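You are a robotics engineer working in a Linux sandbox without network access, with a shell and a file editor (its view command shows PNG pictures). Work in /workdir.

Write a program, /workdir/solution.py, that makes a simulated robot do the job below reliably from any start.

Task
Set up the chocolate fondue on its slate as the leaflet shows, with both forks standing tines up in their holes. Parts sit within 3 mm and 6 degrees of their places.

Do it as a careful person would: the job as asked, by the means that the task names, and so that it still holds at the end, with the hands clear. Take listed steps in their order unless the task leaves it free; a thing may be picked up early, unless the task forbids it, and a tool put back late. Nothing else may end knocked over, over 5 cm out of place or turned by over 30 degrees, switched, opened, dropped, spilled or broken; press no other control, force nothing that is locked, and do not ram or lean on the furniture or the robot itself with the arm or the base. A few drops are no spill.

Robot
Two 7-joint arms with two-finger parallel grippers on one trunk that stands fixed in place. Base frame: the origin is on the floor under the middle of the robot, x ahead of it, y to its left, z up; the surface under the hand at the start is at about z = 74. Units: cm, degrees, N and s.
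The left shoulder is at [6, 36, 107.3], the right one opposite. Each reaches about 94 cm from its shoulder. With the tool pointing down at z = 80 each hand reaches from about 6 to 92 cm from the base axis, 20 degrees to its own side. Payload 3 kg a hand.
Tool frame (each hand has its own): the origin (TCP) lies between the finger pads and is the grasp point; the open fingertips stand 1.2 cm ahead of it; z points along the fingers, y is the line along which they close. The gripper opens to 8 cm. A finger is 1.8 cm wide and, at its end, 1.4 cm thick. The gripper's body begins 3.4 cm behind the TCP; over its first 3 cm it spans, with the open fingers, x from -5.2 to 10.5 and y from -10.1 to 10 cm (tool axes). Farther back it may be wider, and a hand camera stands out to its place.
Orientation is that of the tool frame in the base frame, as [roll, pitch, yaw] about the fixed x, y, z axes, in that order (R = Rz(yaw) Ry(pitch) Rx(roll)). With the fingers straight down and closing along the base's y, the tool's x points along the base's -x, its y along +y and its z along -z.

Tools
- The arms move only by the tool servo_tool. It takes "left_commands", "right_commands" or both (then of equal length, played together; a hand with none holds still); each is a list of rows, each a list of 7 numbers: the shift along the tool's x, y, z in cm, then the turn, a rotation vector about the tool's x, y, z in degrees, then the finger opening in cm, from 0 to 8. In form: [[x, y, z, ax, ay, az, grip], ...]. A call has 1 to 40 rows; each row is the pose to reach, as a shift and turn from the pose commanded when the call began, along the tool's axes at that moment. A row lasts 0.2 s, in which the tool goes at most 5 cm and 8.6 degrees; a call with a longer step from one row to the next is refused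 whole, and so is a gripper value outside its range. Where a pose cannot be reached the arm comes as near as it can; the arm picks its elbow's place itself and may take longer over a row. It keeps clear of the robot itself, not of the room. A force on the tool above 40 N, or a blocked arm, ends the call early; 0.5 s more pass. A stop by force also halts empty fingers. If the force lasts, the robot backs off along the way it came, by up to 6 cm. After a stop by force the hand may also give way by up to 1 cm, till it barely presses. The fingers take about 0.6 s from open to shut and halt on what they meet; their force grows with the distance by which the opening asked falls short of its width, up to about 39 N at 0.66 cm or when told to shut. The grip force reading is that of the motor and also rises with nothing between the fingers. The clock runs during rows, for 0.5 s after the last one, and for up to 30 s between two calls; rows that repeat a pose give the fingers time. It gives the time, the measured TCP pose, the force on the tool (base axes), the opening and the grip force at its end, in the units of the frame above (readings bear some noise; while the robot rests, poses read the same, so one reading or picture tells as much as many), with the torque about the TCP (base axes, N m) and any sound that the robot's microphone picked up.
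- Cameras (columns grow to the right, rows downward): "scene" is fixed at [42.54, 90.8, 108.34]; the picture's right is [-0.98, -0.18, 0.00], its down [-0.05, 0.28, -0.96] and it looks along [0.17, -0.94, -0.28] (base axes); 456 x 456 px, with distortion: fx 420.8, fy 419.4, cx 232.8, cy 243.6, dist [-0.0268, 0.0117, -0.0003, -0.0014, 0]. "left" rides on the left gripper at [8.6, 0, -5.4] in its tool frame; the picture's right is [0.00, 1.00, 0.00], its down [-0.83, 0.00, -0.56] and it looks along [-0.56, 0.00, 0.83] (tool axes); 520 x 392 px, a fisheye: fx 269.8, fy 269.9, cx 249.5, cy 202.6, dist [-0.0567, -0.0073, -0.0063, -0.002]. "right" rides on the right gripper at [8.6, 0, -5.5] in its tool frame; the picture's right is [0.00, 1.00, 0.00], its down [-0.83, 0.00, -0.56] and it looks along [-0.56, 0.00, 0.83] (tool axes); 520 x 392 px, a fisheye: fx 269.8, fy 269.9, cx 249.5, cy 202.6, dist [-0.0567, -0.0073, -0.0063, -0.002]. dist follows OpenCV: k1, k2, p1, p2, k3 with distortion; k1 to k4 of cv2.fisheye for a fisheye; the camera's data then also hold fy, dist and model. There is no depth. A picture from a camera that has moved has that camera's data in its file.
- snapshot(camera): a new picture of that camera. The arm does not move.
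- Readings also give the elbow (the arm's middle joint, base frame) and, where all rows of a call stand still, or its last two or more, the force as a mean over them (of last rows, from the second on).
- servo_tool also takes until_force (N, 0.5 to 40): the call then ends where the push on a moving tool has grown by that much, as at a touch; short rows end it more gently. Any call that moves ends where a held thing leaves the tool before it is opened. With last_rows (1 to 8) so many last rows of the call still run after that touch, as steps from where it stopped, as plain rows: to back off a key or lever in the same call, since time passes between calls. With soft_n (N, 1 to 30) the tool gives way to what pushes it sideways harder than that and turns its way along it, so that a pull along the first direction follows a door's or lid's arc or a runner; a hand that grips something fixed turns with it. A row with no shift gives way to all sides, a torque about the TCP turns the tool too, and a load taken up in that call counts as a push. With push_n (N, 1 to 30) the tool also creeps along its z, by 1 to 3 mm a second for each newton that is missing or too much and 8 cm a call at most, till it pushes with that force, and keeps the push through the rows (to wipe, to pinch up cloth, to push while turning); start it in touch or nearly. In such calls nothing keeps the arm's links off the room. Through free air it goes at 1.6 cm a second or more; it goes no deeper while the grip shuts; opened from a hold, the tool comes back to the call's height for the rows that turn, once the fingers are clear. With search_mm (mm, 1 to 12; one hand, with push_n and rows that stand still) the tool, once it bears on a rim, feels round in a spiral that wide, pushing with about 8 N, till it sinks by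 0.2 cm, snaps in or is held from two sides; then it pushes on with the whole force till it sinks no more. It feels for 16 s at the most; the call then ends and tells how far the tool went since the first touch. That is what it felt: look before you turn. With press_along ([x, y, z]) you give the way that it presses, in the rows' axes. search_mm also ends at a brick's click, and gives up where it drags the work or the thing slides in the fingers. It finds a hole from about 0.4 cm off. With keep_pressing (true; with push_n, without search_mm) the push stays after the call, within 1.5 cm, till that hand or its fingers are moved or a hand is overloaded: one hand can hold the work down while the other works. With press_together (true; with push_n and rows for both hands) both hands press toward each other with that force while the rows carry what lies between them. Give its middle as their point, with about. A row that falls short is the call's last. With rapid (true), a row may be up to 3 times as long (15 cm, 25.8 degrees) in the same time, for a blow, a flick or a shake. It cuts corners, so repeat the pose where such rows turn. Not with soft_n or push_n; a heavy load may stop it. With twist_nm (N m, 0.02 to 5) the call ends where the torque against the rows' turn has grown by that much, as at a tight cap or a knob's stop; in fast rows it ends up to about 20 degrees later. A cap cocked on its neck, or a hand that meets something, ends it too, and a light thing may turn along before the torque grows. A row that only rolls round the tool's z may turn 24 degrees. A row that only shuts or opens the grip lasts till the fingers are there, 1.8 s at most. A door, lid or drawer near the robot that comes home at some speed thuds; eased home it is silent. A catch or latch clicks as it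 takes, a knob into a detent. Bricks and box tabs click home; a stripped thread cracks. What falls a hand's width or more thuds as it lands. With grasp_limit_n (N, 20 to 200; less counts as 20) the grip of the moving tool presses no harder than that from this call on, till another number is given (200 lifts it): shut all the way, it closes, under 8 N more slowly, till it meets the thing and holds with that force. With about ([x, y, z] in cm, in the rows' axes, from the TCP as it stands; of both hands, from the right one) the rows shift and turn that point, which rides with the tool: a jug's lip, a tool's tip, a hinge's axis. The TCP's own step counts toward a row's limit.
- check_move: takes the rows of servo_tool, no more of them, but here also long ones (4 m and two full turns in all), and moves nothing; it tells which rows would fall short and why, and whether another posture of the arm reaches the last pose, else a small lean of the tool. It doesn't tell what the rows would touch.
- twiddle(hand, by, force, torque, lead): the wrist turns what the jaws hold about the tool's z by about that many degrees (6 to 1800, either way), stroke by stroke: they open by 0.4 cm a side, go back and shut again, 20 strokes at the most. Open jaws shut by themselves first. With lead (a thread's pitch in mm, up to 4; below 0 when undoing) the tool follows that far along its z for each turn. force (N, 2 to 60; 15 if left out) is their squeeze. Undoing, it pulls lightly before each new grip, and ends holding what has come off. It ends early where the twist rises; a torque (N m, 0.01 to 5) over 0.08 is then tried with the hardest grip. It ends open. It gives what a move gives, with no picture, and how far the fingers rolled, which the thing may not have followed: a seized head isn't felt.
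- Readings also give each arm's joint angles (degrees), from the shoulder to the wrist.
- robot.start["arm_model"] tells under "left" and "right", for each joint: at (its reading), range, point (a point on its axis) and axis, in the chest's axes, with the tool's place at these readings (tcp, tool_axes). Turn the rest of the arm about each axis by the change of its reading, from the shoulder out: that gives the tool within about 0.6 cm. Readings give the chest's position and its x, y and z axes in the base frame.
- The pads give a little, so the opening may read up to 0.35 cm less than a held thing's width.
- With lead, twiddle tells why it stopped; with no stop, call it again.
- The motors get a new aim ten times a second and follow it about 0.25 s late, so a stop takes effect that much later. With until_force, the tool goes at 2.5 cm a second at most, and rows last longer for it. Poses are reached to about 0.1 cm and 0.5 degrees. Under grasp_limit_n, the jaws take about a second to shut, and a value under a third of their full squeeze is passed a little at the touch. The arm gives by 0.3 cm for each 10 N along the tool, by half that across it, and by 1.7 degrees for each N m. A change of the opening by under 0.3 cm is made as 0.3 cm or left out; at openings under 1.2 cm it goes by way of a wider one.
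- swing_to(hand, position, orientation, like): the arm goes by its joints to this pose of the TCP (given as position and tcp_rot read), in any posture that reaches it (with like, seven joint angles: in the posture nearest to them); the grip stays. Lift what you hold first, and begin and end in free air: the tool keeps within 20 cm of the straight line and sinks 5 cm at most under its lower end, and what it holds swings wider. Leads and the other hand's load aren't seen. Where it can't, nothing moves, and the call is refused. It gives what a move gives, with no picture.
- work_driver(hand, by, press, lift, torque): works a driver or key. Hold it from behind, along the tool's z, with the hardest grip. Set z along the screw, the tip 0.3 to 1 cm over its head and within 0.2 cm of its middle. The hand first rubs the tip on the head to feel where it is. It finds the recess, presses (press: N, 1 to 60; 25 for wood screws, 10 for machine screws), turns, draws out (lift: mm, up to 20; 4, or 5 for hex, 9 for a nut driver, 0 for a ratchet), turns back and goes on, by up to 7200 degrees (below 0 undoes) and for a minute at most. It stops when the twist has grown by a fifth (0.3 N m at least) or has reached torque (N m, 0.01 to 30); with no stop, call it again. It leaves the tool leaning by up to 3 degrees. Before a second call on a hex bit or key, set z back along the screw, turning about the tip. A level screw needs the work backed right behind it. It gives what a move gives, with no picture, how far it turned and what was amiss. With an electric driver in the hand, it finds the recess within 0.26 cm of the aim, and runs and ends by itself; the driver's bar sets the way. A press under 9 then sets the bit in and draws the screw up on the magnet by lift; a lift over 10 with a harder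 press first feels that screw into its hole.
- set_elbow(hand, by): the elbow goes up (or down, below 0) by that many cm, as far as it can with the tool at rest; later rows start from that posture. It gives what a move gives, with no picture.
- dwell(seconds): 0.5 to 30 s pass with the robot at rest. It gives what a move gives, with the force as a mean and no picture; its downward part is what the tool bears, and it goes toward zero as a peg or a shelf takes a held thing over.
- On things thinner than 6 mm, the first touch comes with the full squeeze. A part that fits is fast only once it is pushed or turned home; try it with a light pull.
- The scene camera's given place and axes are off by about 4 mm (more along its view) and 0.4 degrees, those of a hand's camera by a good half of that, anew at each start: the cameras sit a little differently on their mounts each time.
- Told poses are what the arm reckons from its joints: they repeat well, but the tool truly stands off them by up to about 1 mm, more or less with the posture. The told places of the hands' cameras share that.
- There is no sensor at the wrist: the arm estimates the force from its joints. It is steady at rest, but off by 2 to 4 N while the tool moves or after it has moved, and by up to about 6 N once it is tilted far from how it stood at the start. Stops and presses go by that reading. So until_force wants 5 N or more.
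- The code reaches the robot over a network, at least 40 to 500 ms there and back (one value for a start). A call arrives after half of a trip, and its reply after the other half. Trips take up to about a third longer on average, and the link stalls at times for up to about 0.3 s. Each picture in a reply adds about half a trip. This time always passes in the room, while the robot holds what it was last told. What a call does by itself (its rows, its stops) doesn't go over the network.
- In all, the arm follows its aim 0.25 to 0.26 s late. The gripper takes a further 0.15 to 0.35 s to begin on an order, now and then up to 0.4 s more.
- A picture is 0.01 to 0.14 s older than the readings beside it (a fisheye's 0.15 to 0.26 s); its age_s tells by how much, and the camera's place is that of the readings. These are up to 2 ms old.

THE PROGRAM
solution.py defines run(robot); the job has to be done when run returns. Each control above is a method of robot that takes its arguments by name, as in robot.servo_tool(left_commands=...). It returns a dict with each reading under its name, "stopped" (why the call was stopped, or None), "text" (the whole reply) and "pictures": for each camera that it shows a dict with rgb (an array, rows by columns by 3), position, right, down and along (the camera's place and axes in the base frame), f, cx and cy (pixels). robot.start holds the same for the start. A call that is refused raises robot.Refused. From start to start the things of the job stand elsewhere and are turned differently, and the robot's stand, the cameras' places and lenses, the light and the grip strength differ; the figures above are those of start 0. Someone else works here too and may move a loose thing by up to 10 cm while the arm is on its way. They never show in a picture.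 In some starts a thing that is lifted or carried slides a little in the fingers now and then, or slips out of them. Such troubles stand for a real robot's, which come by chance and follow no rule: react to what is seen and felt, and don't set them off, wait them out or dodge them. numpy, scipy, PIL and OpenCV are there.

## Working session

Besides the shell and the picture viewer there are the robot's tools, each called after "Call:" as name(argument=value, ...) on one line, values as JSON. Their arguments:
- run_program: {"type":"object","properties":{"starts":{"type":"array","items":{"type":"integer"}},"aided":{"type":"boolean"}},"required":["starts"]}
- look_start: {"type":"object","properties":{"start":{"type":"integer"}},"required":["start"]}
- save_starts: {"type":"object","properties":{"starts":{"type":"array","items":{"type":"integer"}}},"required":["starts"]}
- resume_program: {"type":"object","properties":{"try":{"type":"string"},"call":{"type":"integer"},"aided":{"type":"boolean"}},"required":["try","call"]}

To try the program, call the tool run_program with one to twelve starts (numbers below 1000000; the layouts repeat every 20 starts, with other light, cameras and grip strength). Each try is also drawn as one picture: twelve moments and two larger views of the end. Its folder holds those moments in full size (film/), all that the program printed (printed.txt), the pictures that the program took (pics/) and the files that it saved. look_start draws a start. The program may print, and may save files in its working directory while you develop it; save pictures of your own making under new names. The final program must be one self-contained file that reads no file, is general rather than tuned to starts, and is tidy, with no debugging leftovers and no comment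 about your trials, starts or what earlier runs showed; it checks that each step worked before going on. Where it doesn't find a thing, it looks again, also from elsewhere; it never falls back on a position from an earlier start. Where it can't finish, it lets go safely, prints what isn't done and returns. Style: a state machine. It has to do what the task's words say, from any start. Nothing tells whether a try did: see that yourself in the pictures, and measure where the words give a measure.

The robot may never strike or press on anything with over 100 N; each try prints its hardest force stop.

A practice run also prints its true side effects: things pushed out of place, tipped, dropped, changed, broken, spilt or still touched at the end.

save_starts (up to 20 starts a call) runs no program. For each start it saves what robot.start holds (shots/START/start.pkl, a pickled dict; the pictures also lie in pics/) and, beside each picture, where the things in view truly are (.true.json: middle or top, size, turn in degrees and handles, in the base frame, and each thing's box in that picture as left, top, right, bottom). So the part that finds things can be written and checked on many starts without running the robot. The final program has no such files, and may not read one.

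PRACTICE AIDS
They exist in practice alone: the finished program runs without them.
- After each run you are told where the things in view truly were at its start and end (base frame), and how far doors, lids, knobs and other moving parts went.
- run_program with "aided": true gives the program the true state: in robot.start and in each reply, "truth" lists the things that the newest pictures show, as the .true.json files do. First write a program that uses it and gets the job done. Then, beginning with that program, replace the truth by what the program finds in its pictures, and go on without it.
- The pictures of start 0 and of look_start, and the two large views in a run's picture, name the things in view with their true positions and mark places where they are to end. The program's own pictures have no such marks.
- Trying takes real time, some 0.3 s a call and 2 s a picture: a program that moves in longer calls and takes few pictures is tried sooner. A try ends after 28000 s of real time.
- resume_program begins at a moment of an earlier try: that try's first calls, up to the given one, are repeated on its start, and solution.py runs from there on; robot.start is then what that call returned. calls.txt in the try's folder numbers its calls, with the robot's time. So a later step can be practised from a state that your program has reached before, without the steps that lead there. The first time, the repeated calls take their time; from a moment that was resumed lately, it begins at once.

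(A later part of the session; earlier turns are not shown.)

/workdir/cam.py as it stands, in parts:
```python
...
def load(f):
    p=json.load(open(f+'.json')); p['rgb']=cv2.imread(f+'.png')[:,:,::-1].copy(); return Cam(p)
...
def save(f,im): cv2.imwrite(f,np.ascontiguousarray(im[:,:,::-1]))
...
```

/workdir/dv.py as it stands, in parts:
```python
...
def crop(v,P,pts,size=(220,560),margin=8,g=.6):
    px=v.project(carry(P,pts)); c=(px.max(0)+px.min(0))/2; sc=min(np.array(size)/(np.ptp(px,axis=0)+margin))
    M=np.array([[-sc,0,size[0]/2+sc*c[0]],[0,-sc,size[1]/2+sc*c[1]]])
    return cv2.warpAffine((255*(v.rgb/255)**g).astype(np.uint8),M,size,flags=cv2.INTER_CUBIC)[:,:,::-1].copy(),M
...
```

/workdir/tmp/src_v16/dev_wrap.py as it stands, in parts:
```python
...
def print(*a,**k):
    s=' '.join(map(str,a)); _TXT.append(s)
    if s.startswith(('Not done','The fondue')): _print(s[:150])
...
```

```bash
cd /workdir && sed -n 1280,1650p solution.py
```

```text
    return replace(best, pose=best_turn(views, kind, best.pose @ inverse(middle), others))


def left_edge(table_map, slate):
    """The y at which the table meets the wooden sideboard to its left, or that of the map's end."""
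    warmth, _, _, shown = table_map.layer(0.0)
    wooden = ((warmth > 0.25) & shown)[np.abs(MAP_X[:, 0] - 58) < 10].mean(axis=0) > 0.8
    return MAP_Y[0][wooden & (MAP_Y[0] > slate[1, 3] + 12)].min(initial=MAP_Y.max())


def cabinet(edge):
    """Obstacles for the tall cabinet that stands well in on the sideboard, as balls."""
    x, y, steps = 69.5, edge + 12.5, np.arange(0, 30, 2.5)
    walls = [(x + step, y) for step in steps] + [(x, y + step) for step in steps[1:]]
    return np.array([(*point, z, 1.5) for point in walls for z in TABLE + np.arange(1, 60, 2.5)])


def clutter(table_map, things):
    """Obstacles for whatever else stands behind and to the right of the kit, as balls.

    Wooden things are taken as tall. Pale ones, such as the leaflets, are taken to lean back from their foot.
    """
    warmth, _, light, shown = table_map.layer(0.0)
    warmth = cv2.blur(warmth, (3, 3))
    known = hidden(map_points(0.0).reshape(-1, 3), table_map.view.eye, things, 1.0).reshape(MAP_X.shape)
    slate = next(pose for kind, pose in things if kind == "slate")
    free = shown & ~known & (MAP_X > 55)

    def patches(mask):
        mask = cv2.morphologyEx((mask & free).astype(np.uint8), cv2.MORPH_OPEN, np.ones((5, 5), np.uint8))
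        filled = np.zeros_like(mask)
        for contour in cv2.findContours(mask, cv2.RETR_EXTERNAL, cv2.CHAIN_APPROX_SIMPLE)[0]:
            if cv2.contourArea(contour) * CELL ** 2 > 25:
                cv2.drawContours(filled, [contour], -1, 1, -1)
        return filled

    pale = patches((warmth < -0.12) & (light > -0.5) & (MAP_X > slate[0, 3]))
    behind = np.maximum.accumulate(pale, axis=0)
    heights = np.minimum(2.05 * CELL * np.cumsum(behind, axis=0) + 0.5 * behind, 27)
    heights = np.maximum(heights, 15.5 * patches((warmth > 0.2) & (MAP_Y < slate[1, 3] - 15)))
    x, y, heights = (a[::6, ::6].ravel() for a in (MAP_X, MAP_Y, heights))
    return np.c_[x, y, TABLE + heights - 0.5, np.full(len(x), 0.5)][heights > 0]


# ---------------------------------------------------------------------------------------------- the job

RING_SEAT = SLATE_HEIGHT + LEG_LENGTH - 2 * PEG_LENGTH


@dataclass(eq=False)
class Thing:
    """A thing and its pose, kept relative to what it rides on: the holder, the slate, an arm or nothing."""
    kind: str
    base: object = None
    offset: np.ndarray = None
    seat: object = None
    done: bool = False
    lost: bool = False

    @property
    def known(self):
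        return not self.lost and getattr(self.base, "known", True)

    @property
    def pose(self):
        return self.base.pose @ self.offset if self.base else self.offset

    def put(self, pose, base=None):
        self.base, self.offset = base, inverse(base.pose) @ pose if base else pose
        self.seat, self.done, self.lost = None, False, False


@dataclass(eq=False)
class Seat:
    """A place for a kind of part on the slate or in the holder, and how deep the part sinks in there."""
    name: str
    kind: str
    base: Thing
    offset: np.ndarray
    sink: float

    @property
    def pose(self):
        return self.base.pose @ self.offset


def leaflet(slate):
    """The seats on the slate, in the order of the leaflet's steps."""
    return [Seat("candle", "candle", slate, upright(WARMER, SLATE_HEIGHT - RECESS_DEPTH), RECESS_DEPTH),
            *[Seat(f"leg {n}", "leg", slate, upright(hole, SLATE_HEIGHT - PEG_LENGTH), PEG_LENGTH)
              for n, hole in enumerate(LEG_HOLES, 1)],
            Seat("ring", "ring", slate, upright(WARMER, RING_SEAT), PEG_LENGTH),
            Seat("pot", "pot", slate, upright(WARMER, RING_SEAT + RING_HEIGHT - POT_FOOT), POT_FOOT),
            *[Seat(f"fork {n}", "fork", slate, upright(hole, SLATE_HEIGHT - FORK_SINK), FORK_SINK)
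              for n, hole in enumerate(FORK_HOLES, 1)]]


def slots(holder):
    """The seats in the holder, in which the legs and the forks come."""
    return [Seat("slot", kind, holder, upright(hole, HOLDER_HEIGHT - sink), sink)
            for kind, holes, sink in (("leg", LEG_SLOTS, PEG_LENGTH), ("fork", FORK_SLOTS, FORK_SINK))
            for hole in holes]


class Reach(Enum):
    """How well it is known how far a part reaches below the fingers."""
    AS_GRASPED = auto()
    DOUBTFUL = auto()
    FELT = auto()


class State(Enum):
    LOOK_AROUND = auto()
    CALIBRATE = auto()
    CHOOSE = auto()
    SIGHT = auto()
    APPROACH = auto()
    GRASP = auto()
    LIFT = auto()
    CARRY = auto()
    HAND_OVER = auto()
    ALIGN = auto()
    FEEL = auto()
    INSERT = auto()
    RELEASE = auto()
    CHECK = auto()
    INSPECT = auto()
    RECOVER = auto()
    SEARCH = auto()
    PUT_BACK = auto()
    GIVE_UP = auto()
    PARK = auto()
    END = auto()


# Tries for each step of the leaflet, and visits to a state within one try.
MOST_ATTEMPTS = 10
MOST_VISITS = {State.LOOK_AROUND: 4, State.ALIGN: 14, State.RECOVER: 5, State.SEARCH: 4}

# Hand, position and yaw for views of the whole table.
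LOOKOUTS = [("left", (50, 20, 110), 0), ("right", (50, -16, 110), 0), ("left", (66, 14, 108), 0),
            ("right", (66, -14, 108), 0), ("left", (54, 22, 104), -50), ("right", (48, 0, 104), 50)]

# For each kind: the merit at which it counts as found, the height of the look before it is grasped, how far it can
# slide down in the fingers, and the turn after which it is the same again.
MERIT = {"slate": 1.1, "holder": 1.3, "ring": 1.0, "pot": 0.8, "candle": 1.35}
HOVER = {"candle": 2.8, "leg": 4.5, "ring": 2.4, "pot": 3.4, "fork": 4.6}
LONGEST_SLIDE = {"candle": 0.9, "leg": 2.8, "ring": 0.8, "pot": 1.9, "fork": 3.0}
PERIOD = {"candle": 1, "leg": 1, "ring": 120, "pot": 360, "fork": 180}

END_OVER_END = frame(UP * LEG_LENGTH, turn((180, 0, 0)))
STAND_OFF = frame((0, 0, -15))
WIDE = ("ring", "pot")
NEARBY, NEARBY_UNTURNED = level_offsets(0.9, 0.15, 4.5), level_offsets(0.9, 0.15, 0)
SWINGS = offset_grid(None, None, None, None, (8, 0.4), None)
NUDGES = [(0, 0), (0, 0), (0.1, 0), (-0.1, 0), (0, 0.1), (0, -0.1), (0, 0), (0.18, 0), (-0.18, 0)]

# Spreads expected in x, y, z and the turns about them.
IN_HAND = {"candle": (0.06, 0.05, 0.03, 1.0, 1.0, 0), "leg": (0.08, 0.08, 0.03, 0.5, 0.4, 0),
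           "ring": (0.1, 0.07, 0.1, 1.5, 1.0, 2.0), "pot": (0.1, 0.07, 0.12, 1.5, 0.7, 3.0),
           "fork": (0.08, 0.1, 0.03, 0.7, 0.4, 0)}
HELD_ROUGHLY = (0.2, 0.08, 0.1, 0.7, 2.5, 0)
AS_SEEN = (0.5, 0.5, 0.05, 0.1, 0.1, 3.0)
AS_PUT = (0.2, 0.2, 0.2, 2.0, 2.0, 3.0)


class Job:
    """The state machine. Each state is the method of its name, and returns the next state."""

    def __init__(self, robot):
        self.arms = {hand: Arm(robot, hand) for hand in SIDE}
        self.things = [Thing(kind, lost=True) for kind in ("slate", "holder", "pot", "ring", "candle")]
        self.slate, self.holder = self.things[:2]
        self.steps, self.slots = leaflet(self.slate), slots(self.holder)
        self.things += [Thing(slot.kind, self.holder, slot.offset, slot) for slot in self.slots]
        self.edge, self.clutter = None, np.zeros((0, 4))
        self.arm, self.partner = self.arms["left"], None
        self.part = self.plan = None
        self.source = None  # where the part was taken from
        self.hold = None  # the part's pose in the tool frame, as grasped and slid since
        self.reach, self.slid, self.misses = Reach.AS_GRASPED, 0.0, 0
        self.visits, self.attempts, self.shunned = Counter(), Counter(), []
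        self.trouble = ""

    def run(self):
        state = State.LOOK_AROUND
        while state is not State.END:
            self.visits[state] += 1
            if self.visits[state] > MOST_VISITS.get(state, np.inf):
                returnable = self.holding and self.source is not None and not self.visits[State.PUT_BACK]
                state = State.PUT_BACK if returnable else State.GIVE_UP
                continue
            try:
                state = getattr(self, state.name.lower())()
            except Setback as setback:
                self.trouble = str(setback)
                self.shun_plan()
                state = {State.GIVE_UP: State.PARK, State.PARK: State.END}.get(state, State.RECOVER)
        names = ", ".join(step.name for step in self.undone)
        print(f"Not done: {names} ({self.trouble})." if names else "The fondue is set up.")

    # ------------------------------------------------------------------------------------------ what is where

    @property
    def undone(self):
        return [step for step in self.steps if not any(thing.done and thing.seat is step for thing in self.things)]

    @property
    def holding(self):
        return self.part is not None and self.part.base is self.arm

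    @property
    def by_tines(self):
        return self.part.kind == "fork" and not self.plan.grasp.rough

    @property
    def gripped(self):
        """Whether the shut fingers have something between them."""
        return self.arm.width > 0.08

    @property
    def goal(self):
        """The pose that the part is to get."""
        return self.plan.seat.pose @ upright((0, 0), 0, self.plan.spin)

    def shun_plan(self):
        if self.plan and not any(plan is self.plan for plan in self.shunned):
            self.shunned.append(self.plan)

    def lose(self, thing):
        thing.lost, thing.done = True, False
        self.trouble = f"the {thing.kind} isn't where it was"
        return State.RECOVER

    def placed(self, *but):
        """Kind and pose of the things whose place is known."""
        return [(thing.kind, thing.pose) for thing in self.things if thing.known and thing not in but]

    def obstacles(self, *but):
        return np.vstack([self.clutter, *[body(*thing) for thing in self.placed(*but)]])

    def free_seats(self, part):
        taken = [thing.seat for thing in self.things if thing is not part]
        return [seat for seat in self.steps + self.slots if seat.kind == part.kind and seat not in taken]

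    def book(self, part, pose, turn_known):
        """Notes where a part was seen: loose, in a seat, or in its seat as the leaflet wants it."""
        part.put(rested(part.kind, pose))
        for seat in self.free_seats(part):
            offset = inverse(seat.pose) @ pose
            centred = apart(seat.pose, pose) < 0.24 and -0.9 < offset[2, 3] < 0.25 and tilt_of(offset) < 3.5
            square = abs(wrap(yaw_of(offset), PERIOD[part.kind])) < 4
            if centred and (square or part.kind in RODS):
                part.put(seat.pose @ upright((0, 0), 0, yaw_of(offset)), seat.base)
                part.seat, part.done = seat, seat in self.steps and square and turn_known

    def group(self, thing):
        """The outline pieces of a thing and of the rods that stand in it, and the other things, which may hide them."""
        rods = [rod for rod in self.things if rod.base is thing and rod.kind in RODS and not rod.lost]
        return [(thing.kind, np.eye(4))] + [(rod.kind, rod.offset) for rod in rods], self.placed(thing, *rods)

    def relocate(self, view, thing):
        """Measures a thing anew, near its last place or else anywhere on the table. Tells whether it was seen."""
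        pieces, others = self.group(thing)
        level = upright(thing.pose[:2, 3], thing.pose[2, 3])
        resting = inverse(level) @ thing.pose
        offsets = NEARBY_UNTURNED if thing.kind in ROUND else NEARBY
        found = fit([view], [(kind, resting @ offset) for kind, offset in pieces], level, ON_TABLE, others, offsets)
        if found.holds(0.3 if thing.kind in RODS else 0.5, 20):
            thing.put(best_turn([view], thing.kind, found.pose @ resting, others))
            return True
        if thing.kind in MERIT:
            found, merit = find(TableMap(view), pieces, others)
            if merit > MERIT[thing.kind]:
                thing.put(found.pose)
                return True
        return False

    def measure_base(self, views):
        """Fits the slate or holder that the seat is on near its last place, and notes that if the fit is good."""
        base = self.plan.seat.base
        pieces, others = self.group(base)
        found = fit(views, pieces, base.pose, AS_SEEN, others)
        if not found.holds(0.7, 40):
            found = best_fit(found, fit(views, pieces, base.pose, AS_SEEN, others, NEARBY))
        if found.holds(0.5, 40):
            base.put(upright(found.pose[:2, 3], TABLE, yaw_of(found.pose)))
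        return found

    def note_hold(self):
        """Notes that the working hand has taken the part, which its fingers have centred."""
        grasp, in_hand = self.plan.grasp, inverse(self.arm.pose) @ self.part.pose
        self.hold = inverse(grasp.square) if grasp.rough else shifted(in_hand, (0, -(in_hand @ grasp.pose)[1, 3], 0))
        self.part.put(self.arm.pose @ self.hold, self.arm)
        self.reach = Reach.DOUBTFUL if grasp.rough else Reach.AS_GRASPED
        self.slid, self.misses = 0.0, 0

    def measure_hold(self, view):
        """Measures how the part sits in the fingers, where it may have slid down or swung."""
        if not self.gripped:
            raise Setback(f"the {self.part.kind} has slipped out")
        kind, others, tool = self.part.kind, self.placed(self.part), inverse(self.hold)
        spread = np.multiply(HELD_ROUGHLY if self.plan.grasp.rough else IN_HAND[kind], 3 if self.misses else 1)
        pivot = upright(tool[:2, 3] if kind in WIDE else (0, 0), tool[2, 3], tool_angles(tool)[0])
        pieces, guess = [(kind, inverse(pivot))], self.arm.pose @ self.hold @ pivot
        found = fit([view], pieces, guess, spread, others)
        if self.misses or not found.holds(0.6):
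            found = best_fit(found, fit([view], pieces, guess, spread, others, SWINGS))
        if self.reach is not Reach.FELT or not found.holds(0.4):
            slides = [frame(-UP * drop) for drop in np.arange(-0.5, max(LONGEST_SLIDE[kind] - self.slid, 0), 0.05)]
            slid = fit([view], pieces, guess, spread + (0, 0, 0.3, 0, 0, 0), others, np.array(slides))
            drop = -(inverse(guess) @ slid.pose)[2, 3]
            if slid.holds(max(found.support + 0.1, 0.45)) and abs(drop) > 0.2:
                found, self.reach, self.slid = slid, Reach.DOUBTFUL, self.slid + drop
                self.hold = inverse(self.arm.pose) @ found.pose @ inverse(pivot)
        if found.holds(0.4):
            self.part.put(found.pose @ inverse(pivot), self.arm)
        elif self.reach is Reach.AS_GRASPED:
            self.reach = Reach.DOUBTFUL

    # ------------------------------------------------------------------------------------------ getting about

    def travel(self, arm, target):
        """Takes a hand to the target; past the neutral pose, if there is no direct way or the shoulder is wound."""
        if not arm.wound and self.follow_route(arm, target):
            return
        if self.follow_route(arm, neutral(arm.hand)) and arm.wound:
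            arm.unwind()
        if not self.follow_route(arm, target):
            raise Setback("no clear way")

    def follow_route(self, arm, target):
        """Goes to the target clear of all known things, if it can, and tells whether. A load comes down gently."""
        loaded = self.holding and arm is self.arm
        if loaded:
            load = body(self.part.kind, self.part.offset)
            way, pace = route(arm.hand, arm.aim, target, arm.width, self.obstacles(self.part), load), 0.7
        else:
            way, pace = route(arm.hand, arm.aim, target, max(arm.opening, arm.width), self.obstacles()), 1.0
        if way is None:
            return False
        sinks = loaded and len(way) > 1 and way[-2][2, 3] > target[2, 3] + 1
        if way:
            arm.move(*way[:len(way) - sinks], step=4.0 * pace, angle_step=8.0 * pace)
        if sinks:
            arm.descend(target)
        return True

    def withdraw(self, arm):
        if apart(arm.aim, rest(arm.hand)) > 1:
            self.travel(arm, rest(arm.hand))

    def take_turn(self, hand):
        """Gets the other arm out of the way of the one that is to work."""
        self.arm = self.arms[other(hand)]
        self.withdraw(self.arm)
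        self.arm = self.arms[hand]

    def dismiss_partner(self):
        """Opens the other hand, if it is out for a hand-over, and takes it away."""
        partner, self.partner = self.partner, None
        if partner:
            partner.grip(3.4)
            partner.move(partner.aim @ STAND_OFF, step=2.0)
            self.withdraw(partner)

    def first_free(self, poses):
        """The first of the tool poses that the working arm can take with room to spare, or None."""
        obstacles = self.obstacles()
        return next((pose for pose in poses
                     if burden(self.arm.hand, pose, self.arm.opening, obstacles, least=2.0, ample=2.1) < 3), None)
```

```bash
cd /workdir && sed -n 1650,2001p solution.py
```

```text
                     if burden(self.arm.hand, pose, self.arm.opening, obstacles, least=2.0, ample=2.1) < 3), None)

    def look_from(self, hand, position, yaw):
        self.take_turn(hand)
        self.travel(self.arm, tool_pose(position, yaw))
        return self.arm.look()

    def look_round(self, spot):
        """Pictures of a spot on the table under three turns of the wrist."""
        toward, views = unit((shoulder(self.arm.hand) - spot[:3, 3]) * (1, 1, 0)), []
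        for yaw in np.array([-70, 0, 70]) - 25 * SIDE[self.arm.hand]:
            pose = self.first_free(tool_pose((*(spot[:3, 3] + back * toward)[:2], TABLE + rise), yaw)
                                   for back in (4, 8, 12, 16, 20) for rise in (21, 25))
            if pose is not None:
                self.travel(self.arm, pose)
                views.append(self.arm.look())
        return views

    def above_seat(self, gap):
        """The tool pose that holds the part upright at the gap above the mouth of its seat."""
        return shifted(self.goal, UP * (self.plan.seat.sink + gap)) @ inverse(self.part.offset)

    # ------------------------------------------------------------------------------------------ states: getting ready

    def look_around(self):
        """Finds all that stands on the table, from further lookouts for as long as something is missing."""
        merits, maps = {thing: 0.0 for thing in self.things if thing.lost and thing.kind in MERIT}, []
        for lookout in LOOKOUTS:
            maps.append(TableMap(self.look_from(*lookout)))
            for thing in merits:
                found, merit = find(maps[-1], self.group(thing)[0], [])
                if merit > max(merits[thing], MERIT[thing.kind]):
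                    merits[thing] = merit
                    thing.put(found.pose)
            missing = [thing.kind for thing in merits if thing.lost]
            if len(maps) >= 2 and not missing:
                break
        if missing:
            self.trouble = "not found: " + ", ".join(missing)
            return State.GIVE_UP
        if not len(self.clutter):
            self.edge = left_edge(maps[0], self.slate.pose)
            self.clutter = np.vstack([cabinet(self.edge), *[clutter(seen, self.placed()) for seen in maps[:2]]])
        return State.CALIBRATE

    def calibrate(self):
        """Finds how each hand's camera sits on its mount."""
        for hand in ("right", "left"):
            if self.arms[hand].mount is None:
                self.take_turn(hand)
                result = calibrate(self.look_round(self.slate.pose), self.slate.pose, self.placed(self.slate))
                if result is None:
                    return self.lose(self.slate)
                self.arm.mount, self.slate.offset = result
        return State.CHOOSE

    def options(self, part):
        """Ways to deal with a part: (cost, plan, part, its offset). A fallen rod may be stood up in any free seat."""
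        planner = Planner(part.kind, self.obstacles(part), self.shunned)
        seats = [part.seat] if part.seat in self.steps else self.free_seats(part)
        if part.kind in RODS and lies(part.pose):
            for end in (np.eye(4), END_OVER_END) if part.kind == "leg" else (np.eye(4),):
                plan = planner.relayed(part.pose @ end, {seat: 4.0 * (seat in self.slots) for seat in seats})
                if plan:
                    yield plan.cost, plan, part, part.offset @ end
        else:
            plan = planner.direct(part.pose, seats[0], {hand: 0.7 * (hand != self.arm.hand) for hand in SIDE})
            if plan:
                yield plan.cost + 10 * (part.seat is not None), plan, part, part.offset

    def choose(self):
        """Picks the leaflet's next step, and the part, hand and grasp for it."""
        if self.slate.lost or self.holder.lost or any(arm.mount is None for arm in self.arms.values()):
            return State.LOOK_AROUND
        if any(thing.lost for thing in self.things):
            return State.SEARCH
        step = next(iter(self.undone), None)
        self.attempts[step] += 1
        if self.attempts[step] > MOST_ATTEMPTS:
            return State.GIVE_UP
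        if step is None:
            return State.INSPECT
        if self.attempts[step] == 1:
            self.shunned.clear()
        options = [option for part in self.things if part.kind == step.kind and not part.done
                   for option in self.options(part)]
        if not options:
            self.trouble = f"no hand can get at the {step.kind}"
            return State.GIVE_UP
        _, self.plan, self.part, self.part.offset = min(options, key=lambda option: option[0])
        self.visits.clear()
        self.take_turn(self.plan.hand)
        self.arm.opening = self.plan.grasp.jaws
        tricky = step.kind in WIDE or self.attempts[step] > 2 and not self.plan.sequel
        return State.SIGHT if tricky and apart(self.part.pose, self.goal) > 1 else State.APPROACH

    def sight(self):
        """Measures the seat from above beforehand, where the part in the hand will hide much of its surroundings."""
        pose = self.goal @ self.plan.grasp.pose
        above = self.first_free(shifted(pose, UP * rise) for rise in (4, 7, 10))
        self.travel(self.arm, shifted(pose, UP * 4) if above is None else above)
        if not self.measure_base([self.arm.look()]).holds(0.5, 40):
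            return self.lose(self.plan.seat.base)
        return State.APPROACH

    # ------------------------------------------------------------------------------------------ states: one part

    def approach(self):
        """Comes down onto the part in stages and looks at it at each, since it may be moved meanwhile.

        A lying rod isn't looked at from the last, where it is deep in the hand's shadow.
        """
        arm, anchor, grasp = self.arm, self.part.base or self.part, self.plan.grasp.pose
        pick, hover = self.part.pose @ grasp, HOVER[self.part.kind]
        high = self.first_free(at_height(pick, z) for z in np.arange(CRUISE, pick[2, 3] + hover + 3, -3))
        rises = [hover, 0.0] if high is None else [high[2, 3] - pick[2, 3], hover, 0.0]
        self.travel(arm, shifted(pick, UP * rises[0]))
        for rise in rises:
            if rise < rises[0]:
                arm.descend(shifted(pick, UP * rise))
            if not rise and lies(self.part.pose):
                break
            if not self.relocate(arm.look(), anchor):
                return self.lose(anchor)
            distance, angle = gap_between(pick, self.part.pose @ grasp)
            if distance > (1.5 if rise else 0.4) or angle > 10:
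                self.trouble = f"the {anchor.kind} has moved"
                return State.RECOVER
            pick = self.part.pose @ grasp
        return State.GRASP

    def grasp(self):
        """Shuts the fingers and checks their opening. Tines that were met edge on are tried at another turn next."""
        arm, part = self.arm, self.part
        arm.settle(part.pose @ self.plan.grasp.pose)
        arm.grip(0.0, grasp_limit_n=20 if part.kind == "candle" else 200)
        if abs(arm.width - self.plan.grasp.width) > min(0.6 * self.plan.grasp.width, 0.3):
            if self.by_tines and self.gripped:
                part.offset = part.offset @ upright((0, 0), 0, 60)
            else:
                self.lose(part)
            raise Setback(f"the fingers missed the {part.kind}")
        self.source = part.pose
        self.note_hold()
        return State.LIFT

    def lift(self):
        """Raises the part a little and sees that it has come along."""
        self.arm.move(shifted(self.arm.aim, UP * 2.6), step=1.0)
        self.measure_hold(self.arm.look())
        return State.CARRY

    def carry(self):
        """Takes the part to above its seat, or to where the other hand takes it over."""
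        if self.plan.sequel:
            self.travel(self.arm, tool_pose(MEETING))
            self.travel(self.arm, meeting(self.plan) @ inverse(self.part.offset))
            return State.HAND_OVER
        self.travel(self.arm, self.above_seat(2.2))
        return State.ALIGN

    def hand_over(self):
        """The other hand takes a rod that has lain by its top, so that it can be set in from above.

        The first hand's camera can hardly tell how the rod is swung in its fingers, so the second gropes for that.
        """
        giver, taker, grasp = self.arm, self.arms[self.plan.sequel.hand], self.plan.sequel.grasp
        self.measure_hold(giver.look())
        taker.opening, held = grasp.jaws, self.part.offset
        self.travel(taker, self.part.pose @ grasp.pose @ STAND_OFF)
        self.partner = taker
        for swing in (0, 7, -7):
            self.part.offset = frame(rotation=turn((0, swing, 0))) @ held
            taker.move(self.part.pose @ grasp.pose, step=1.0, until_force=10)
            taker.settle(self.part.pose @ grasp.pose)
            taker.grip(0.0, grasp_limit_n=200)
            if 0.6 * grasp.width < taker.width < 1.6:
                break
            taker.grip(grasp.jaws)
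        else:
            self.part.offset = held
            raise Setback(f"the second hand missed the {self.part.kind}")
        self.arm, self.partner, self.plan, self.source = taker, giver, self.plan.sequel, None
        self.note_hold()
        self.dismiss_partner()
        taker.grip(0.0)
        self.measure_hold(taker.look())
        return State.CARRY

    def align(self):
        """Measures the part in the fingers and the seat's base in the same picture, and lines the two up."""
        base, wide = self.plan.seat.base, self.part.kind in WIDE
        for _ in range(3):
            view, sighted, goal = self.arm.look(), base.offset, self.goal
            self.measure_hold(view)
            if not self.measure_base([view]).holds(0.3 if wide else 0.5, 40):
                self.relocate(view, base)
                raise Setback(f"the {base.kind} isn't where it was")
            if wide and not self.misses and apart(goal, self.goal) < 0.4:
                base.offset = sighted
            if self.reach is Reach.DOUBTFUL and self.part.kind in RODS:
                return State.FEEL
            distance, angle = gap_between(self.arm.pose, self.above_seat(0.6))
            if distance < 0.3 and angle < 1.5:
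                break
            self.arm.move(self.above_seat(0.6), step=0.6, angle_step=2.0)
        return State.INSERT

    def feel(self):
        """Finds how far a rod reaches below the fingers, by touching the flat top beside its hole."""
        arm, seat, obstacles = self.arm, self.plan.seat, self.obstacles(self.part)
        aside = max((shifted(self.above_seat(0.6), step) for step in circle(1.1, 0, 6)),
                    key=lambda pose: clearance(arm.hand, pose, arm.width, obstacles))
        arm.move(at_height(aside, max(arm.aim[2, 3], aside[2, 3])), step=0.6, angle_step=2.0)
        if not arm.lower(arm.aim[2, 3] - aside[2, 3] + 1.8 + max(self.slid, 0)):
            raise Setback(f"the {self.part.kind}'s end isn't felt")
        top = seat.pose[2, 3] + seat.sink
        self.slid += (arm.pose @ self.hold)[2, 3] - top
        self.hold = inverse(arm.pose) @ at_height(arm.pose @ self.hold, top)
        self.part.put(at_height(self.part.pose, top), arm)
        self.reach = Reach.FELT
        arm.move(shifted(arm.aim, UP * 0.6), self.above_seat(0.6), step=0.6, angle_step=2.0)
        return State.ALIGN

    def insert(self):
        """Lowers the part till it bears; a small one gets a second push to find its way in. Else it is lifted again."""
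        arm, part, sink = self.arm, self.part, self.plan.seat.sink
        heading = turn((0, 0, tool_angles(arm.aim)[0]))
        target = shifted(self.above_seat(0.25), heading @ (*NUDGES[self.misses % len(NUDGES)], 0))
        arm.move(target, step=0.3)
        arm.settle(target, part.offset)
        height = sink + 0.25
        for force in (6,) if part.kind in WIDE else (6, 12):
            arm.lower(height + 0.9 + (0 if part.kind in RODS else max(self.slid, 0)), force)
            if not self.gripped:
                raise Setback(f"the {part.kind} has slipped out")
            height = part.pose[2, 3] - self.goal[2, 3]
            if height < 0.5 * sink:
                part.put(self.goal)
                return State.RELEASE
        arm.move(shifted(arm.aim, UP * (sink + 0.3)), step=0.6)
        self.trouble = f"the {part.kind} doesn't go into its seat"
        self.reach, self.misses = Reach.DOUBTFUL, self.misses + 1
        return State.ALIGN

    def release(self):
        """Opens the fingers no wider than there is room for, and rises clear of the part."""
        self.arm.grip(self.plan.grasp.jaws - 0.6)
        self.arm.move(shifted(self.arm.aim, UP * 4), step=1.5)
        return State.CHECK

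    def check(self):
        """Sees whether the part that was let go sits in its seat; the pot, which has play there, from several sides."""
        part, base = self.part, self.plan.seat.base
        views = self.look_round(part.pose) if part.kind == "pot" else []
        views = views or [self.arm.look()]
        offset = inverse(base.pose) @ part.pose
        self.measure_base(views)
        found = fit(views, [(part.kind, np.eye(4))], base.pose @ offset, AS_PUT, self.placed(part))
        if not found.holds(0.5):
            return self.lose(part)
        pose = best_turn(views, part.kind, found.pose, self.placed(part)) if part.kind == "pot" else found.pose
        self.book(part, pose, part.kind != "fork" or self.by_tines)
        if not part.done:
            self.trouble = f"the {part.kind} doesn't sit as it should"
        return State.CHOOSE

    # ------------------------------------------------------------------------------------------ states: ending, mending

    def inspect(self):
        """Looks the finished fondue over once more."""
        return State.PARK if self.audit(self.look_round(self.slate.pose)) else State.CHOOSE

    def audit(self, views):
        """Tells whether all seated parts that the pictures show are still there; the pot vouches for the ring."""
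        for part in self.things:
            if part.seat and part.known and part.kind != "ring":
                found = fit(views, [(part.kind, np.eye(4))], part.pose, AS_PUT, self.placed(part))
                if found.seen >= 60 and found.support < 0.3:
                    self.lose(part)
        return not any(thing.lost for thing in self.things)

    def recover(self):
        """Backs off upward: with the part if it is still held, else with open fingers."""
        arm = self.arm
        self.dismiss_partner()
        if self.holding:
            arm.grip(0.0)
            if self.gripped:
                arm.move(shifted(arm.aim, UP * 2))
                return State.CARRY
            self.part.put(self.part.pose)
            self.lose(self.part)
        if self.plan and arm.hand == self.plan.hand and arm.opening < self.plan.grasp.jaws - 0.7:
            arm.grip(self.plan.grasp.jaws)
        if arm.aim[2, 3] < CRUISE:
            arm.move(at_height(arm.aim, min(arm.aim[2, 3] + 8, CRUISE)), step=2.0)
        return State.CHOOSE

    def sweeps(self, spot):
        """Sets of pictures to seek a part in, each with how far from its last spot, and what fit is good enough."""
        yield self.look_round(spot), 22, 0.65
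        yield [self.look_from(*lookout) for lookout in LOOKOUTS[:4]], 60, 0.56
        for hand, base in (("left", self.slate), ("right", self.holder)):
            self.take_turn(hand)
            yield self.look_round(base.pose), 60, 0.56

    def search(self):
        """Looks for a part that has fallen or been moved: round its last place first, then from elsewhere."""
        part = next(thing for thing in self.things if thing.lost)
        seats = [seat.pose for seat in self.free_seats(part)]
        best, taken = Fit(part.pose), []
        for views, radius, enough in self.sweeps(part.pose):
            if views:
                area = surroundings(part.pose, radius, self.clutter) & (MAP_Y < self.edge + 4)
                best = best_fit(best, locate(views, part.kind, part.pose, area, seats, self.placed()))
            taken += views
            if best.support >= enough:
                break
        if not best.support:
            self.trouble = f"not found: {part.kind}"
            return State.GIVE_UP
        self.book(part, best.pose, part.kind != "fork")
        self.audit(taken)
        return State.CHOOSE

    def put_back(self):
        """Returns a part that can't be seated to where it was taken from, so that it can be taken in another way."""
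        self.shun_plan()
        self.travel(self.arm, shifted(self.source, UP * 2) @ inverse(self.part.offset))
        self.arm.lower(2.6 + max(self.slid, 0))
        self.part.put(self.part.pose)
        return State.RELEASE

    def give_up(self):
        """Sets down what is still held."""
        self.dismiss_partner()
        if self.holding:
            self.arm.lower(body(self.part.kind, self.part.pose)[:, 2].min() - TABLE + 1)
            self.arm.grip(self.plan.grasp.jaws)
            self.part.put(self.part.pose)
        return State.PARK

    def park(self):
        """Takes both hands away from the work."""
        self.withdraw(self.arm)
        self.withdraw(self.arms[other(self.arm.hand)])
        return State.END


def run(robot):
    Job(robot).run()
```

```bash
cd /workdir && python3 - <<'E'
import numpy as np
d={1012:(73.4,14.0,175,77.2,16.3,173),1013:(60.6,11.6,-25,56.4,10.6,-25),1014:(63.2,-4.9,162,67.3,-3.4,162),1015:(67.5,-2.7,-90,64.9,0.7,-89),1016:(71.2,0.4,-89,68.5,4.0,-89),1017:(71.2,-2.8,67,72.3,-7.1,66),1018:(65.5,-4.6,44,64.8,-9.0,42),1019:(66.2,10.8,-88,63.6,14.3,-89),1020:(69.2,9.4,-32,64.9,9.0,-33),1021:(61.0,1.1,158,65.3,2.1,159),1022:(65.0,0.8,-79,61.8,3.7,-79),1023:(72.3,-0.5,156,76.5,0.5,156)}
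for k,(x,y,a,px,py,pa) in d.items():
    c,s=np.cos(np.radians(a)),np.sin(np.radians(a))
    R=np.array([[c,-s],[s,c]])
    rel=R.T@np.array([px-x,py-y])
    # remove the handle's share of the box centre, using the pot's own yaw
    c2,s2=np.cos(np.radians(pa)),np.sin(np.radians(pa))
    axis=np.array([px,py])-np.array([[c2,-s2],[s2,c2]])@np.array([0,-2.6])
    print(k,np.round(rel,2),'err box %.2f'%np.linalg.norm(rel-[-3.5,-2.6]),'err axis %.2f'%np.linalg.norm(R.T@(axis-[x,y])-[-3.5,0]),pa-a)
E
head -30 runs/024_start1015/calls.txt; for d in runs/024_start10*; do echo "== $d"; grep -iE "stop|left the|thud|sound|slid" $d/calls.txt | cut -c1-200 | head -20; done
```

```text
1012 [-3.59 -2.62] err box 0.09 err axis 0.02 -2
1013 [-3.38 -2.68] err box 0.14 err axis 0.14 0
1014 [-3.44 -2.69] err box 0.11 err axis 0.11 0
1015 [-3.4 -2.6] err box 0.10 err axis 0.05 1
1016 [-3.65 -2.64] err box 0.15 err axis 0.15 0
1017 [-3.53 -2.69] err box 0.10 err axis 0.09 -1
1018 [-3.56 -2.68] err box 0.10 err axis 0.09 -2
1019 [-3.59 -2.48] err box 0.15 err axis 0.13 -1
1020 [-3.43 -2.62] err box 0.07 err axis 0.11 -1
1021 [-3.61 -2.54] err box 0.13 err axis 0.17 1
1022 [-3.46 -2.59] err box 0.04 err axis 0.04 0
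1023 [-3.43 -2.62] err box 0.07 err axis 0.07 0
1 2.0 s servo_tool
2 4.1 s servo_tool
3 4.2 s snapshot
4 9.2 s servo_tool
5 11.7 s servo_tool
6 11.8 s snapshot
7 17.8 s servo_tool
8 17.9 s snapshot
9 22.3 s servo_tool
10 22.4 s snapshot
11 26.8 s servo_tool
12 27.0 s snapshot
13 31.5 s servo_tool
14 35.8 s servo_tool
15 36.0 s snapshot
16 40.3 s servo_tool
17 40.5 s snapshot
18 44.9 s servo_tool
19 45.0 s snapshot
20 49.9 s servo_tool
21 54.0 s servo_tool
22 54.1 s snapshot
23 62.4 s servo_tool
24 62.5 s snapshot
25 65.2 s servo_tool
26 65.4 s snapshot
27 66.7 s servo_tool
28 68.0 s servo_tool
29 69.2 s servo_tool
30 70.5 s servo_tool
== runs/024_start1012
== runs/024_start1013
== runs/024_start1014
== runs/024_start1015
== runs/024_start1016
== runs/024_start1017
== runs/024_start1018
== runs/024_start1019
== runs/024_start1020
== runs/024_start1021
== runs/024_start1022
== runs/024_start1023
```

View /workdir/runs/024_start1015/film.png

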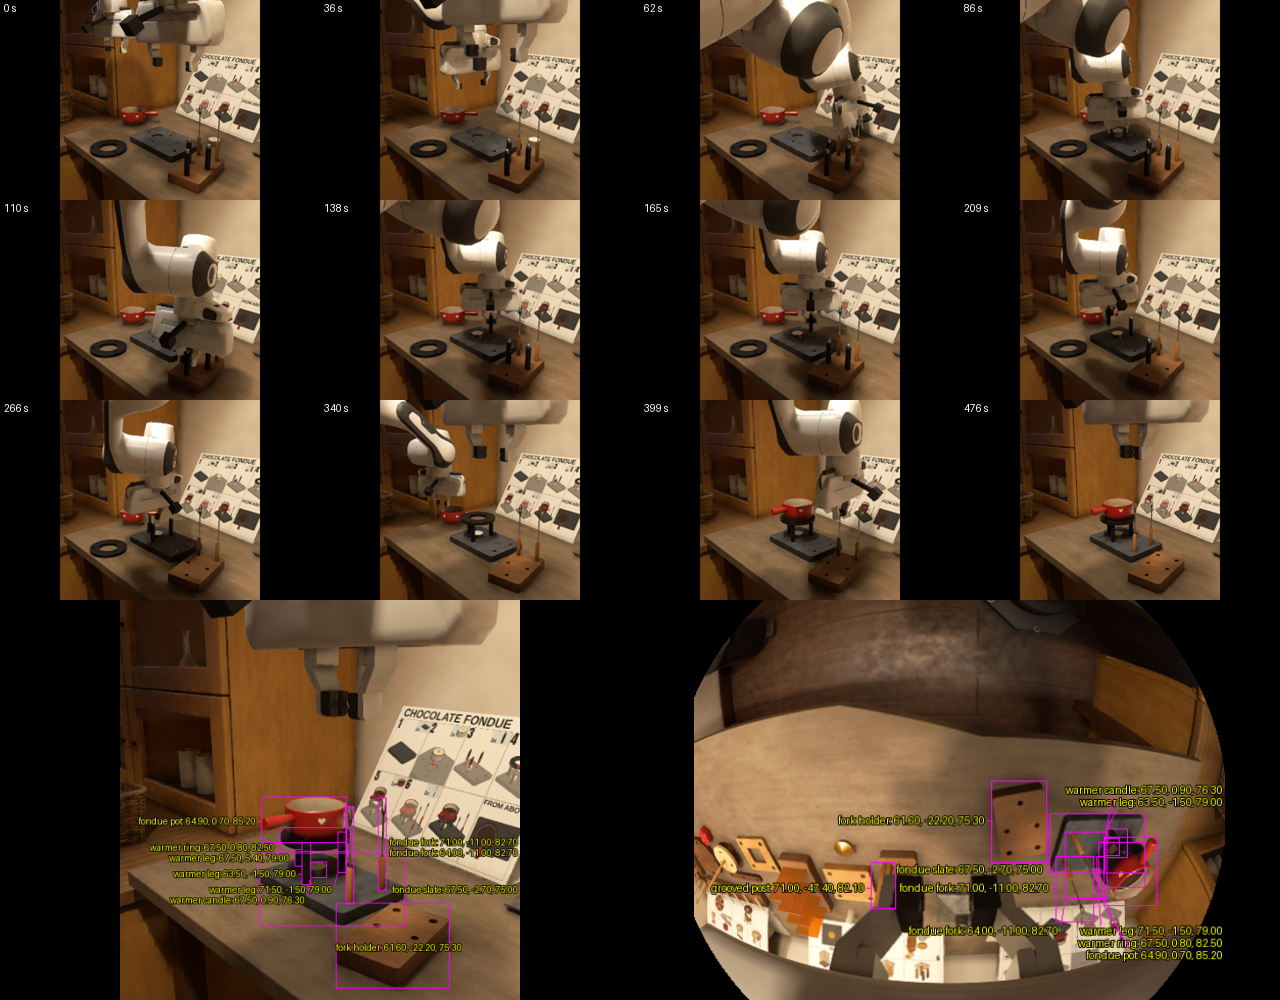

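```bash
cd /workdir && ls runs/024_start1015/pics | head -8; cat runs/024_start1015/pics/$(ls runs/024_start1015/pics | grep json | sed -n 20p); echo; python3 - <<'E'
import json,glob,os,numpy as np
for s in (1015,1020):
    print('==',s)
    for f in sorted(glob.glob(f'runs/024_start{s}/pics/*.json')):
        j=json.load(open(f))
        print(os.path.basename(f)[:-5],np.round(j['position'],1),end=' | ')
    print()
E
```

```text
000_left.json
000_left.png
000_right.json
000_right.png
000_scene.json
000_scene.png
003_left.json
003_left.png
{"position": [48.61, -25.07, 91.98], "right": [-0.2165, 0.9763, -0.0008], "down": [0.8749, 0.1944, 0.4437], "along": [0.4333, 0.0953, -0.8962], "f": 269.8, "cx": 249.5, "cy": 202.6, "fy": 269.9, "dist": [-0.0567, -0.0073, -0.0063, -0.002], "model": "fisheye", "age_s": 0.227}
== 1015
000_left [ 52.2  14.2 110.4] | 000_right [ 40.4 -25.7 110.2] | 000_scene [ 14.6 -61.5 110.6] | 003_left [ 41.4  20.  115.4] | 007_right [ 41.3 -16.  115.4] | 010_right [ 57.5   1.3 100.5] | 012_right [ 55.8  -8.3 100.5] | 015_right [ 64.4 -13.3 100.4] | 019_left [ 64.8   7.9 100.5] | 021_left [ 56.2   3.  100.5] | 024_left [ 58.   -6.6 100.4] | 028_right [ 81.4 -20.  103.4] | 031_right [ 81.8 -19.9  86.6] | 033_right [ 81.7 -19.8  83.8] | 042_right [ 81.9 -19.9  86.2] | 044_right [63.9 -5.5 87.6] | 047_right [64.  -5.3 86.1] | 058_right [64.  -5.2 89. ] | 061_right [ 48.4 -25.2 102.6] | 064_right [ 48.6 -25.1  92. ] | 066_right [ 48.6 -25.1  87.5] | 070_right [ 48.6 -25.1  90.1] | 074_right [66. -7. 90.] | 076_right [66.  -7.  88.4] | 082_right [66.  -6.9 88.8] | 087_right [65.9 -7.  88.4] | 094_right [66.  -7.  88.9] | 099_right [66.  -7.  88.3] | 106_right [66.  -7.  88.8] | 111_right [65.8 -7.2 87.9] | 121_right [65.8 -7.3 90.5] | 123_right [ 57.1 -32.7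 100.1] | 126_right [ 57.1 -32.8  89.6] | 128_right [ 57.  -32.8  85.1] | 133_right [ 57.  -32.8  87.8] | 138_right [64.9 -3.6 87.6] | 140_right [64.9 -3.6 86. ] | 150_right [65.  -3.7 88.6] | 152_right [ 53.  -14.6 100.1] | 155_right [ 53.  -14.5  89.6] | 157_right [ 53.1 -14.5  85. ] | 161_right [ 53.2 -14.5  87.9] | 165_right [ 63.4 -10.7  87.7] | 167_right [ 63.5 -10.8  86. ] | 173_right [ 63.4 -10.8  88.6] | 175_right [70.2 -8.4 92.7] | 177_right [ 60.7   3.5 101.4] | 180_right [60.8  3.7 83.2] | 182_right [60.8  3.7 80.8] | 189_right [60.9  3.6 83.4] | 192_right [70.2 -8.4 91.9] | 194_right [70.1 -8.3 90.2] | 202_right [70.2 -8.4 92.8] | 206_left [74.1  7.8 96.8] | 208_left [ 62.3  21.7 101.6] | 211_left [62.2 21.8 87.9] | 213_left [62.2 21.7 84.5] | 218_left [62.1 21.6 86.9] | 221_left [74.   7.7 95.8] | 223_left [74.1  7.8 94.1] | 230_left [ 64.7  11.2 100.6] | 233_left [ 56.2   6.3 100.6] | 235_left [ 57.9  -3.4 100.6] | 238_right [ 68.1 -26.5  99.1] | 240_right [ 68.1 -26.6  94.5] | 246_right [ 68.2 -26.8  97.5] | 249_right [ 70.9 -19.8  97.7] | 251_right [ 70.9 -19.6  96. ] | 261_right [ 70.9 -19.5  98.1] | 263_right [ 69.3 -32.2  99.3] | 265_right [ 69.3 -32.2  94.7] | 268_right [ 69.3 -32.2  97.2] | 271_right [ 63.9 -19.7  97.7] | 273_right [ 64.  -19.6  96.2] | 283_right [ 64.  -19.5  98.1] | 285_right [ 57.8   1.3 100.5] | 287_right [ 56.1  -8.3 100.6] | 290_right [ 64.6 -13.2 100.5] | 
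== 1020
000_left [ 50.6  37.1 114.3] | 000_right [ 51.5 -16.5 111.3] | 000_scene [ 16.2  77.7 123.3] | 003_left [ 41.5  19.9 115.4] | 008_right [ 41.5 -16.  115.4] | 011_right [ 60.   13.2 100.4] | 013_right [ 58.3   3.5 100.4] | 016_right [ 66.8  -1.4 100.5] | 020_left [ 66.4  19.4 100.5] | 022_left [ 57.9  14.5 100.4] | 025_left [ 59.6   4.8 100.5] | 027_left [ 42.   12.4 102.6] | 030_left [42.  12.2 85.6] | 032_left [42.  12.2 82.8] | 037_left [42.1 12.1 85.4] | 040_left [61.  16.8 86.8] | 042_left [61.2 16.8 85.4] | 048_left [61.2 16.8 88.3] | 051_left [ 48.1 -13.3 101.5] | 054_left [ 48.2 -13.5  91. ] | 056_left [ 48.2 -13.5  86.5] | 060_left [ 48.2 -13.5  89.1] | 064_left [63.3 17.9 88.9] | 066_left [63.3 17.9 87.3] | 073_left [63.2 17.9 89.9] | 075_left [ 53.1  -2.6 100.2] | 078_left [53.1 -2.6 89.8] | 080_left [53.1 -2.6 85.2] | 088_left [53.1 -2.7 87.9] | 091_left [69.2 19.8 87.8] | 093_left [69.2 19.9 86.2] | 105_left [69.2 19.8 88.7] | 107_left [ 53.  -15.1  99. ] | 110_left [ 53.  -15.1  88.5] | 112_left [ 53.  -15.1  84. ] | 119_left [ 53.  -15.1  86.8] | 121_left [66.6 16.3 86.5] | 123_left [66.6 16.3 85. ] | 132_left [66.6 16.3 87.5] | 135_left [63.6 19.6 94. ] | 137_left [ 46.8  39.9 102.5] | 140_left [46.9 39.6 84.4] | 142_left [46.9 39.6 82.1] | 150_left [46.9 39.5 84.7] | 152_left [63.7 19.8 93.1] | 154_left [63.7 19.6 91.5] | 163_left [63.7 19.6 94.2] | 165_left [62.  20.  96.6] | 168_left [ 64.1  20.7 101.4] | 170_left [64.2 20.5 87.7] | 172_left [64.2 20.4 84.4] | 176_left [64.2 20.4 86.9] | 178_left [62.1 20.  95.5] | 180_left [62.1 20.  93.9] | 188_left [ 63.3  21.2 100.5] | 190_left [ 54.9  16.4 100.4] | 192_left [ 56.6   6.7 100.5] | 195_left [65.4 -2.4 98. ] | 197_left [65.3 -2.4 93.5] | 202_left [65.4 -2.4 96. ] | 205_left [70.3 12.7 96.4] | 208_left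 [70.4 12.7 94.8] | 217_left [70.4 12.7 96.8] | 219_left [64.1  2.4 99.3] | 222_left [64.1  2.4 94.7] | 227_left [64.1  2.3 97.3] | 230_left [67.2  6.5 97.6] | 232_left [67.2  6.5 96.1] | 239_left [67.3  6.4 98.1] | 241_left [ 66.3  19.4 100.4] | 243_left [ 57.8  14.5 100.5] | 245_left [ 59.5   4.8 100.5] | 
```

```bash
cd /workdir && python3 - <<'E'
import glob,re
# number of servo calls between successive snapshots
for d in sorted(glob.glob('runs/024_start*')):
    out=[];n=0
    for l in open(d+'/calls.txt'):
        w=l.split()
        if w[3]=='snapshot':
            out.append(n);n=0
        else:n+=1
    print(d[-4:],' '.join(map(str,out)))
E
```

```text
1012 2 2 1 1 1 2 1 1 1 1 1 6 1 1 4 1 1 1 5 2 1 4 3 6 1 1 1 3 2 1 8 1 1 1 4 2 1 7 1 1 1 1 3 1 1 5 1 1 1 1 6 1 1 9 1 1 1 1 4 2 1 3 8 1 1 3 2 1 4 1 1 1
1013 2 2 1 1 1 2 1 1 2 1 1 6 1 1 6 1 1 1 5 2 1 6 2 1 1 6 1 1 7 2 1 1 6 2 1 7 1 1 1 1 6 1 1 5 1 1 1 1 3 1 1 6 1 1 1 1 6 2 1 4 2 1 3 2 1 8 1 1 1
1014 2 2 1 1 1 2 1 1 2 1 1 2 1 1 4 1 1 1 2 2 1 8 1 1 1 6 2 1 5 1 1 1 2 1 1 4 2 1 1 1 6 2 1 6 1 1 1 1 3 1 1 7 1 1 3 1 3 2 1 8 3 5 1 1 3 1 1 8 1 1 1
1015 2 2 1 1 1 2 1 1 2 1 1 6 1 1 8 1 1 1 2 2 1 4 3 5 3 5 3 8 1 1 1 4 2 1 8 1 1 1 3 2 1 4 1 1 1 1 6 1 1 7 2 1 1 1 4 1 1 6 1 1 2 1 4 2 1 8 1 1 2 2 1 8 1 1 1
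1016 2 2 1 1 1 2 1 1 1 1 2 1 1 1 1 1 6 1 1 8 2 1 1 6 2 1 5 2 2 1 6 2 1 4 4 1 1 4 2 1 8 2 1 1 1 6 2 1 8 1 1 1 5 1 1 6 1 1 2 1 3 3 1 7 1 1 6 2 1 8 1 1 1
1017 2 2 1 1 1 2 1 1 1 1 1 3 1 1 4 2 1 1 6 2 1 8 1 1 1 2 2 1 8 1 1 1 2 2 1 4 1 1 1 1 3 1 1 8 2 1 1 1 3 1 1 6 1 1 2 1 4 1 1 8 1 1 6 2 1 8 1 1 1
1018 2 2 1 1 1 2 1 1 1 1 1 3 1 1 7 2 1 1 3 2 1 6 1 1 1 6 2 1 8 1 1 1 4 2 1 6 1 1 1 1 5 1 1 5 2 1 1 1 6 1 1 1 9 1 1 2 2 3 2 1 8 1 1 2 2 1 8 1 1 1
1019 2 2 1 1 1 2 1 1 1 1 1 6 1 1 4 1 1 1 5 2 1 5 1 1 1 6 2 1 7 2 1 1 3 1 1 8 2 1 1 1 6 1 1 8 1 1 1 2 1 1 1 1 1 3 1 1 6 1 1 3 1 2 2 1 8 1 1 3 2 1 5 1 1 1
1020 2 2 1 1 1 2 1 1 1 1 1 3 1 1 4 1 1 1 2 2 1 4 1 1 1 6 1 1 9 1 1 1 5 1 1 7 1 1 1 1 6 1 1 7 1 1 1 1 2 1 1 6 1 1 1 1 4 2 1 8 1 1 4 2 1 5 1 1 1
1021 2 2 1 1 1 2 1 1 2 1 1 3 1 1 4 1 1 1 2 2 1 4 2 2 1 6 1 1 8 1 1 1 3 2 1 8 3 8 1 1 1 1 5 1 1 8 1 1 1 2 1 1 1 6 1 1 9 1 1 4 1 2 2 1 6 1 1 2 1 1 8 1 1 1
1022 2 2 1 1 1 2 1 1 1 1 1 6 1 1 4 2 1 1 5 2 1 9 1 1 1 4 2 1 9 1 1 1 3 3 1 8 3 1 1 1 6 1 1 5 1 1 1 1 7 1 1 7 1 1 2 1 3 2 2 8 1 1 3 2 1 8 1 1 1
1023 2 2 1 1 1 2 1 1 2 1 1 3 1 1 7 2 1 1 6 2 1 7 1 1 1 2 2 1 4 1 1 1 3 2 1 5 1 1 1 1 6 1 1 8 2 1 1 1 6 1 1 8 1 1 2 1 3 2 1 8 1 1 3 1 1 6 3 7 1 1 1
```

```bash
cd /workdir && python3 - <<'E'
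from PIL import Image, ImageDraw
names=['070','074','076','082','087','094','099','106','111','121']
W,H=260,260
im=Image.new('RGB',(5*W*1+0,2*H))
for i,n in enumerate(names):
    p=Image.open(f'runs/024_start1015/pics/{n}_right.png').crop((185,130,315,260)).resize((W,H),Image.LANCZOS)
    p=p.point(lambda v:int(255*(v/255)**0.6))
    ImageDraw.Draw(p).text((4,4),n,fill=(255,255,0))
    im.paste(p,((i%5)*W,(i//5)*H))
im.save('tmp/leg1015.png')
E
```

```text
(no output)
```

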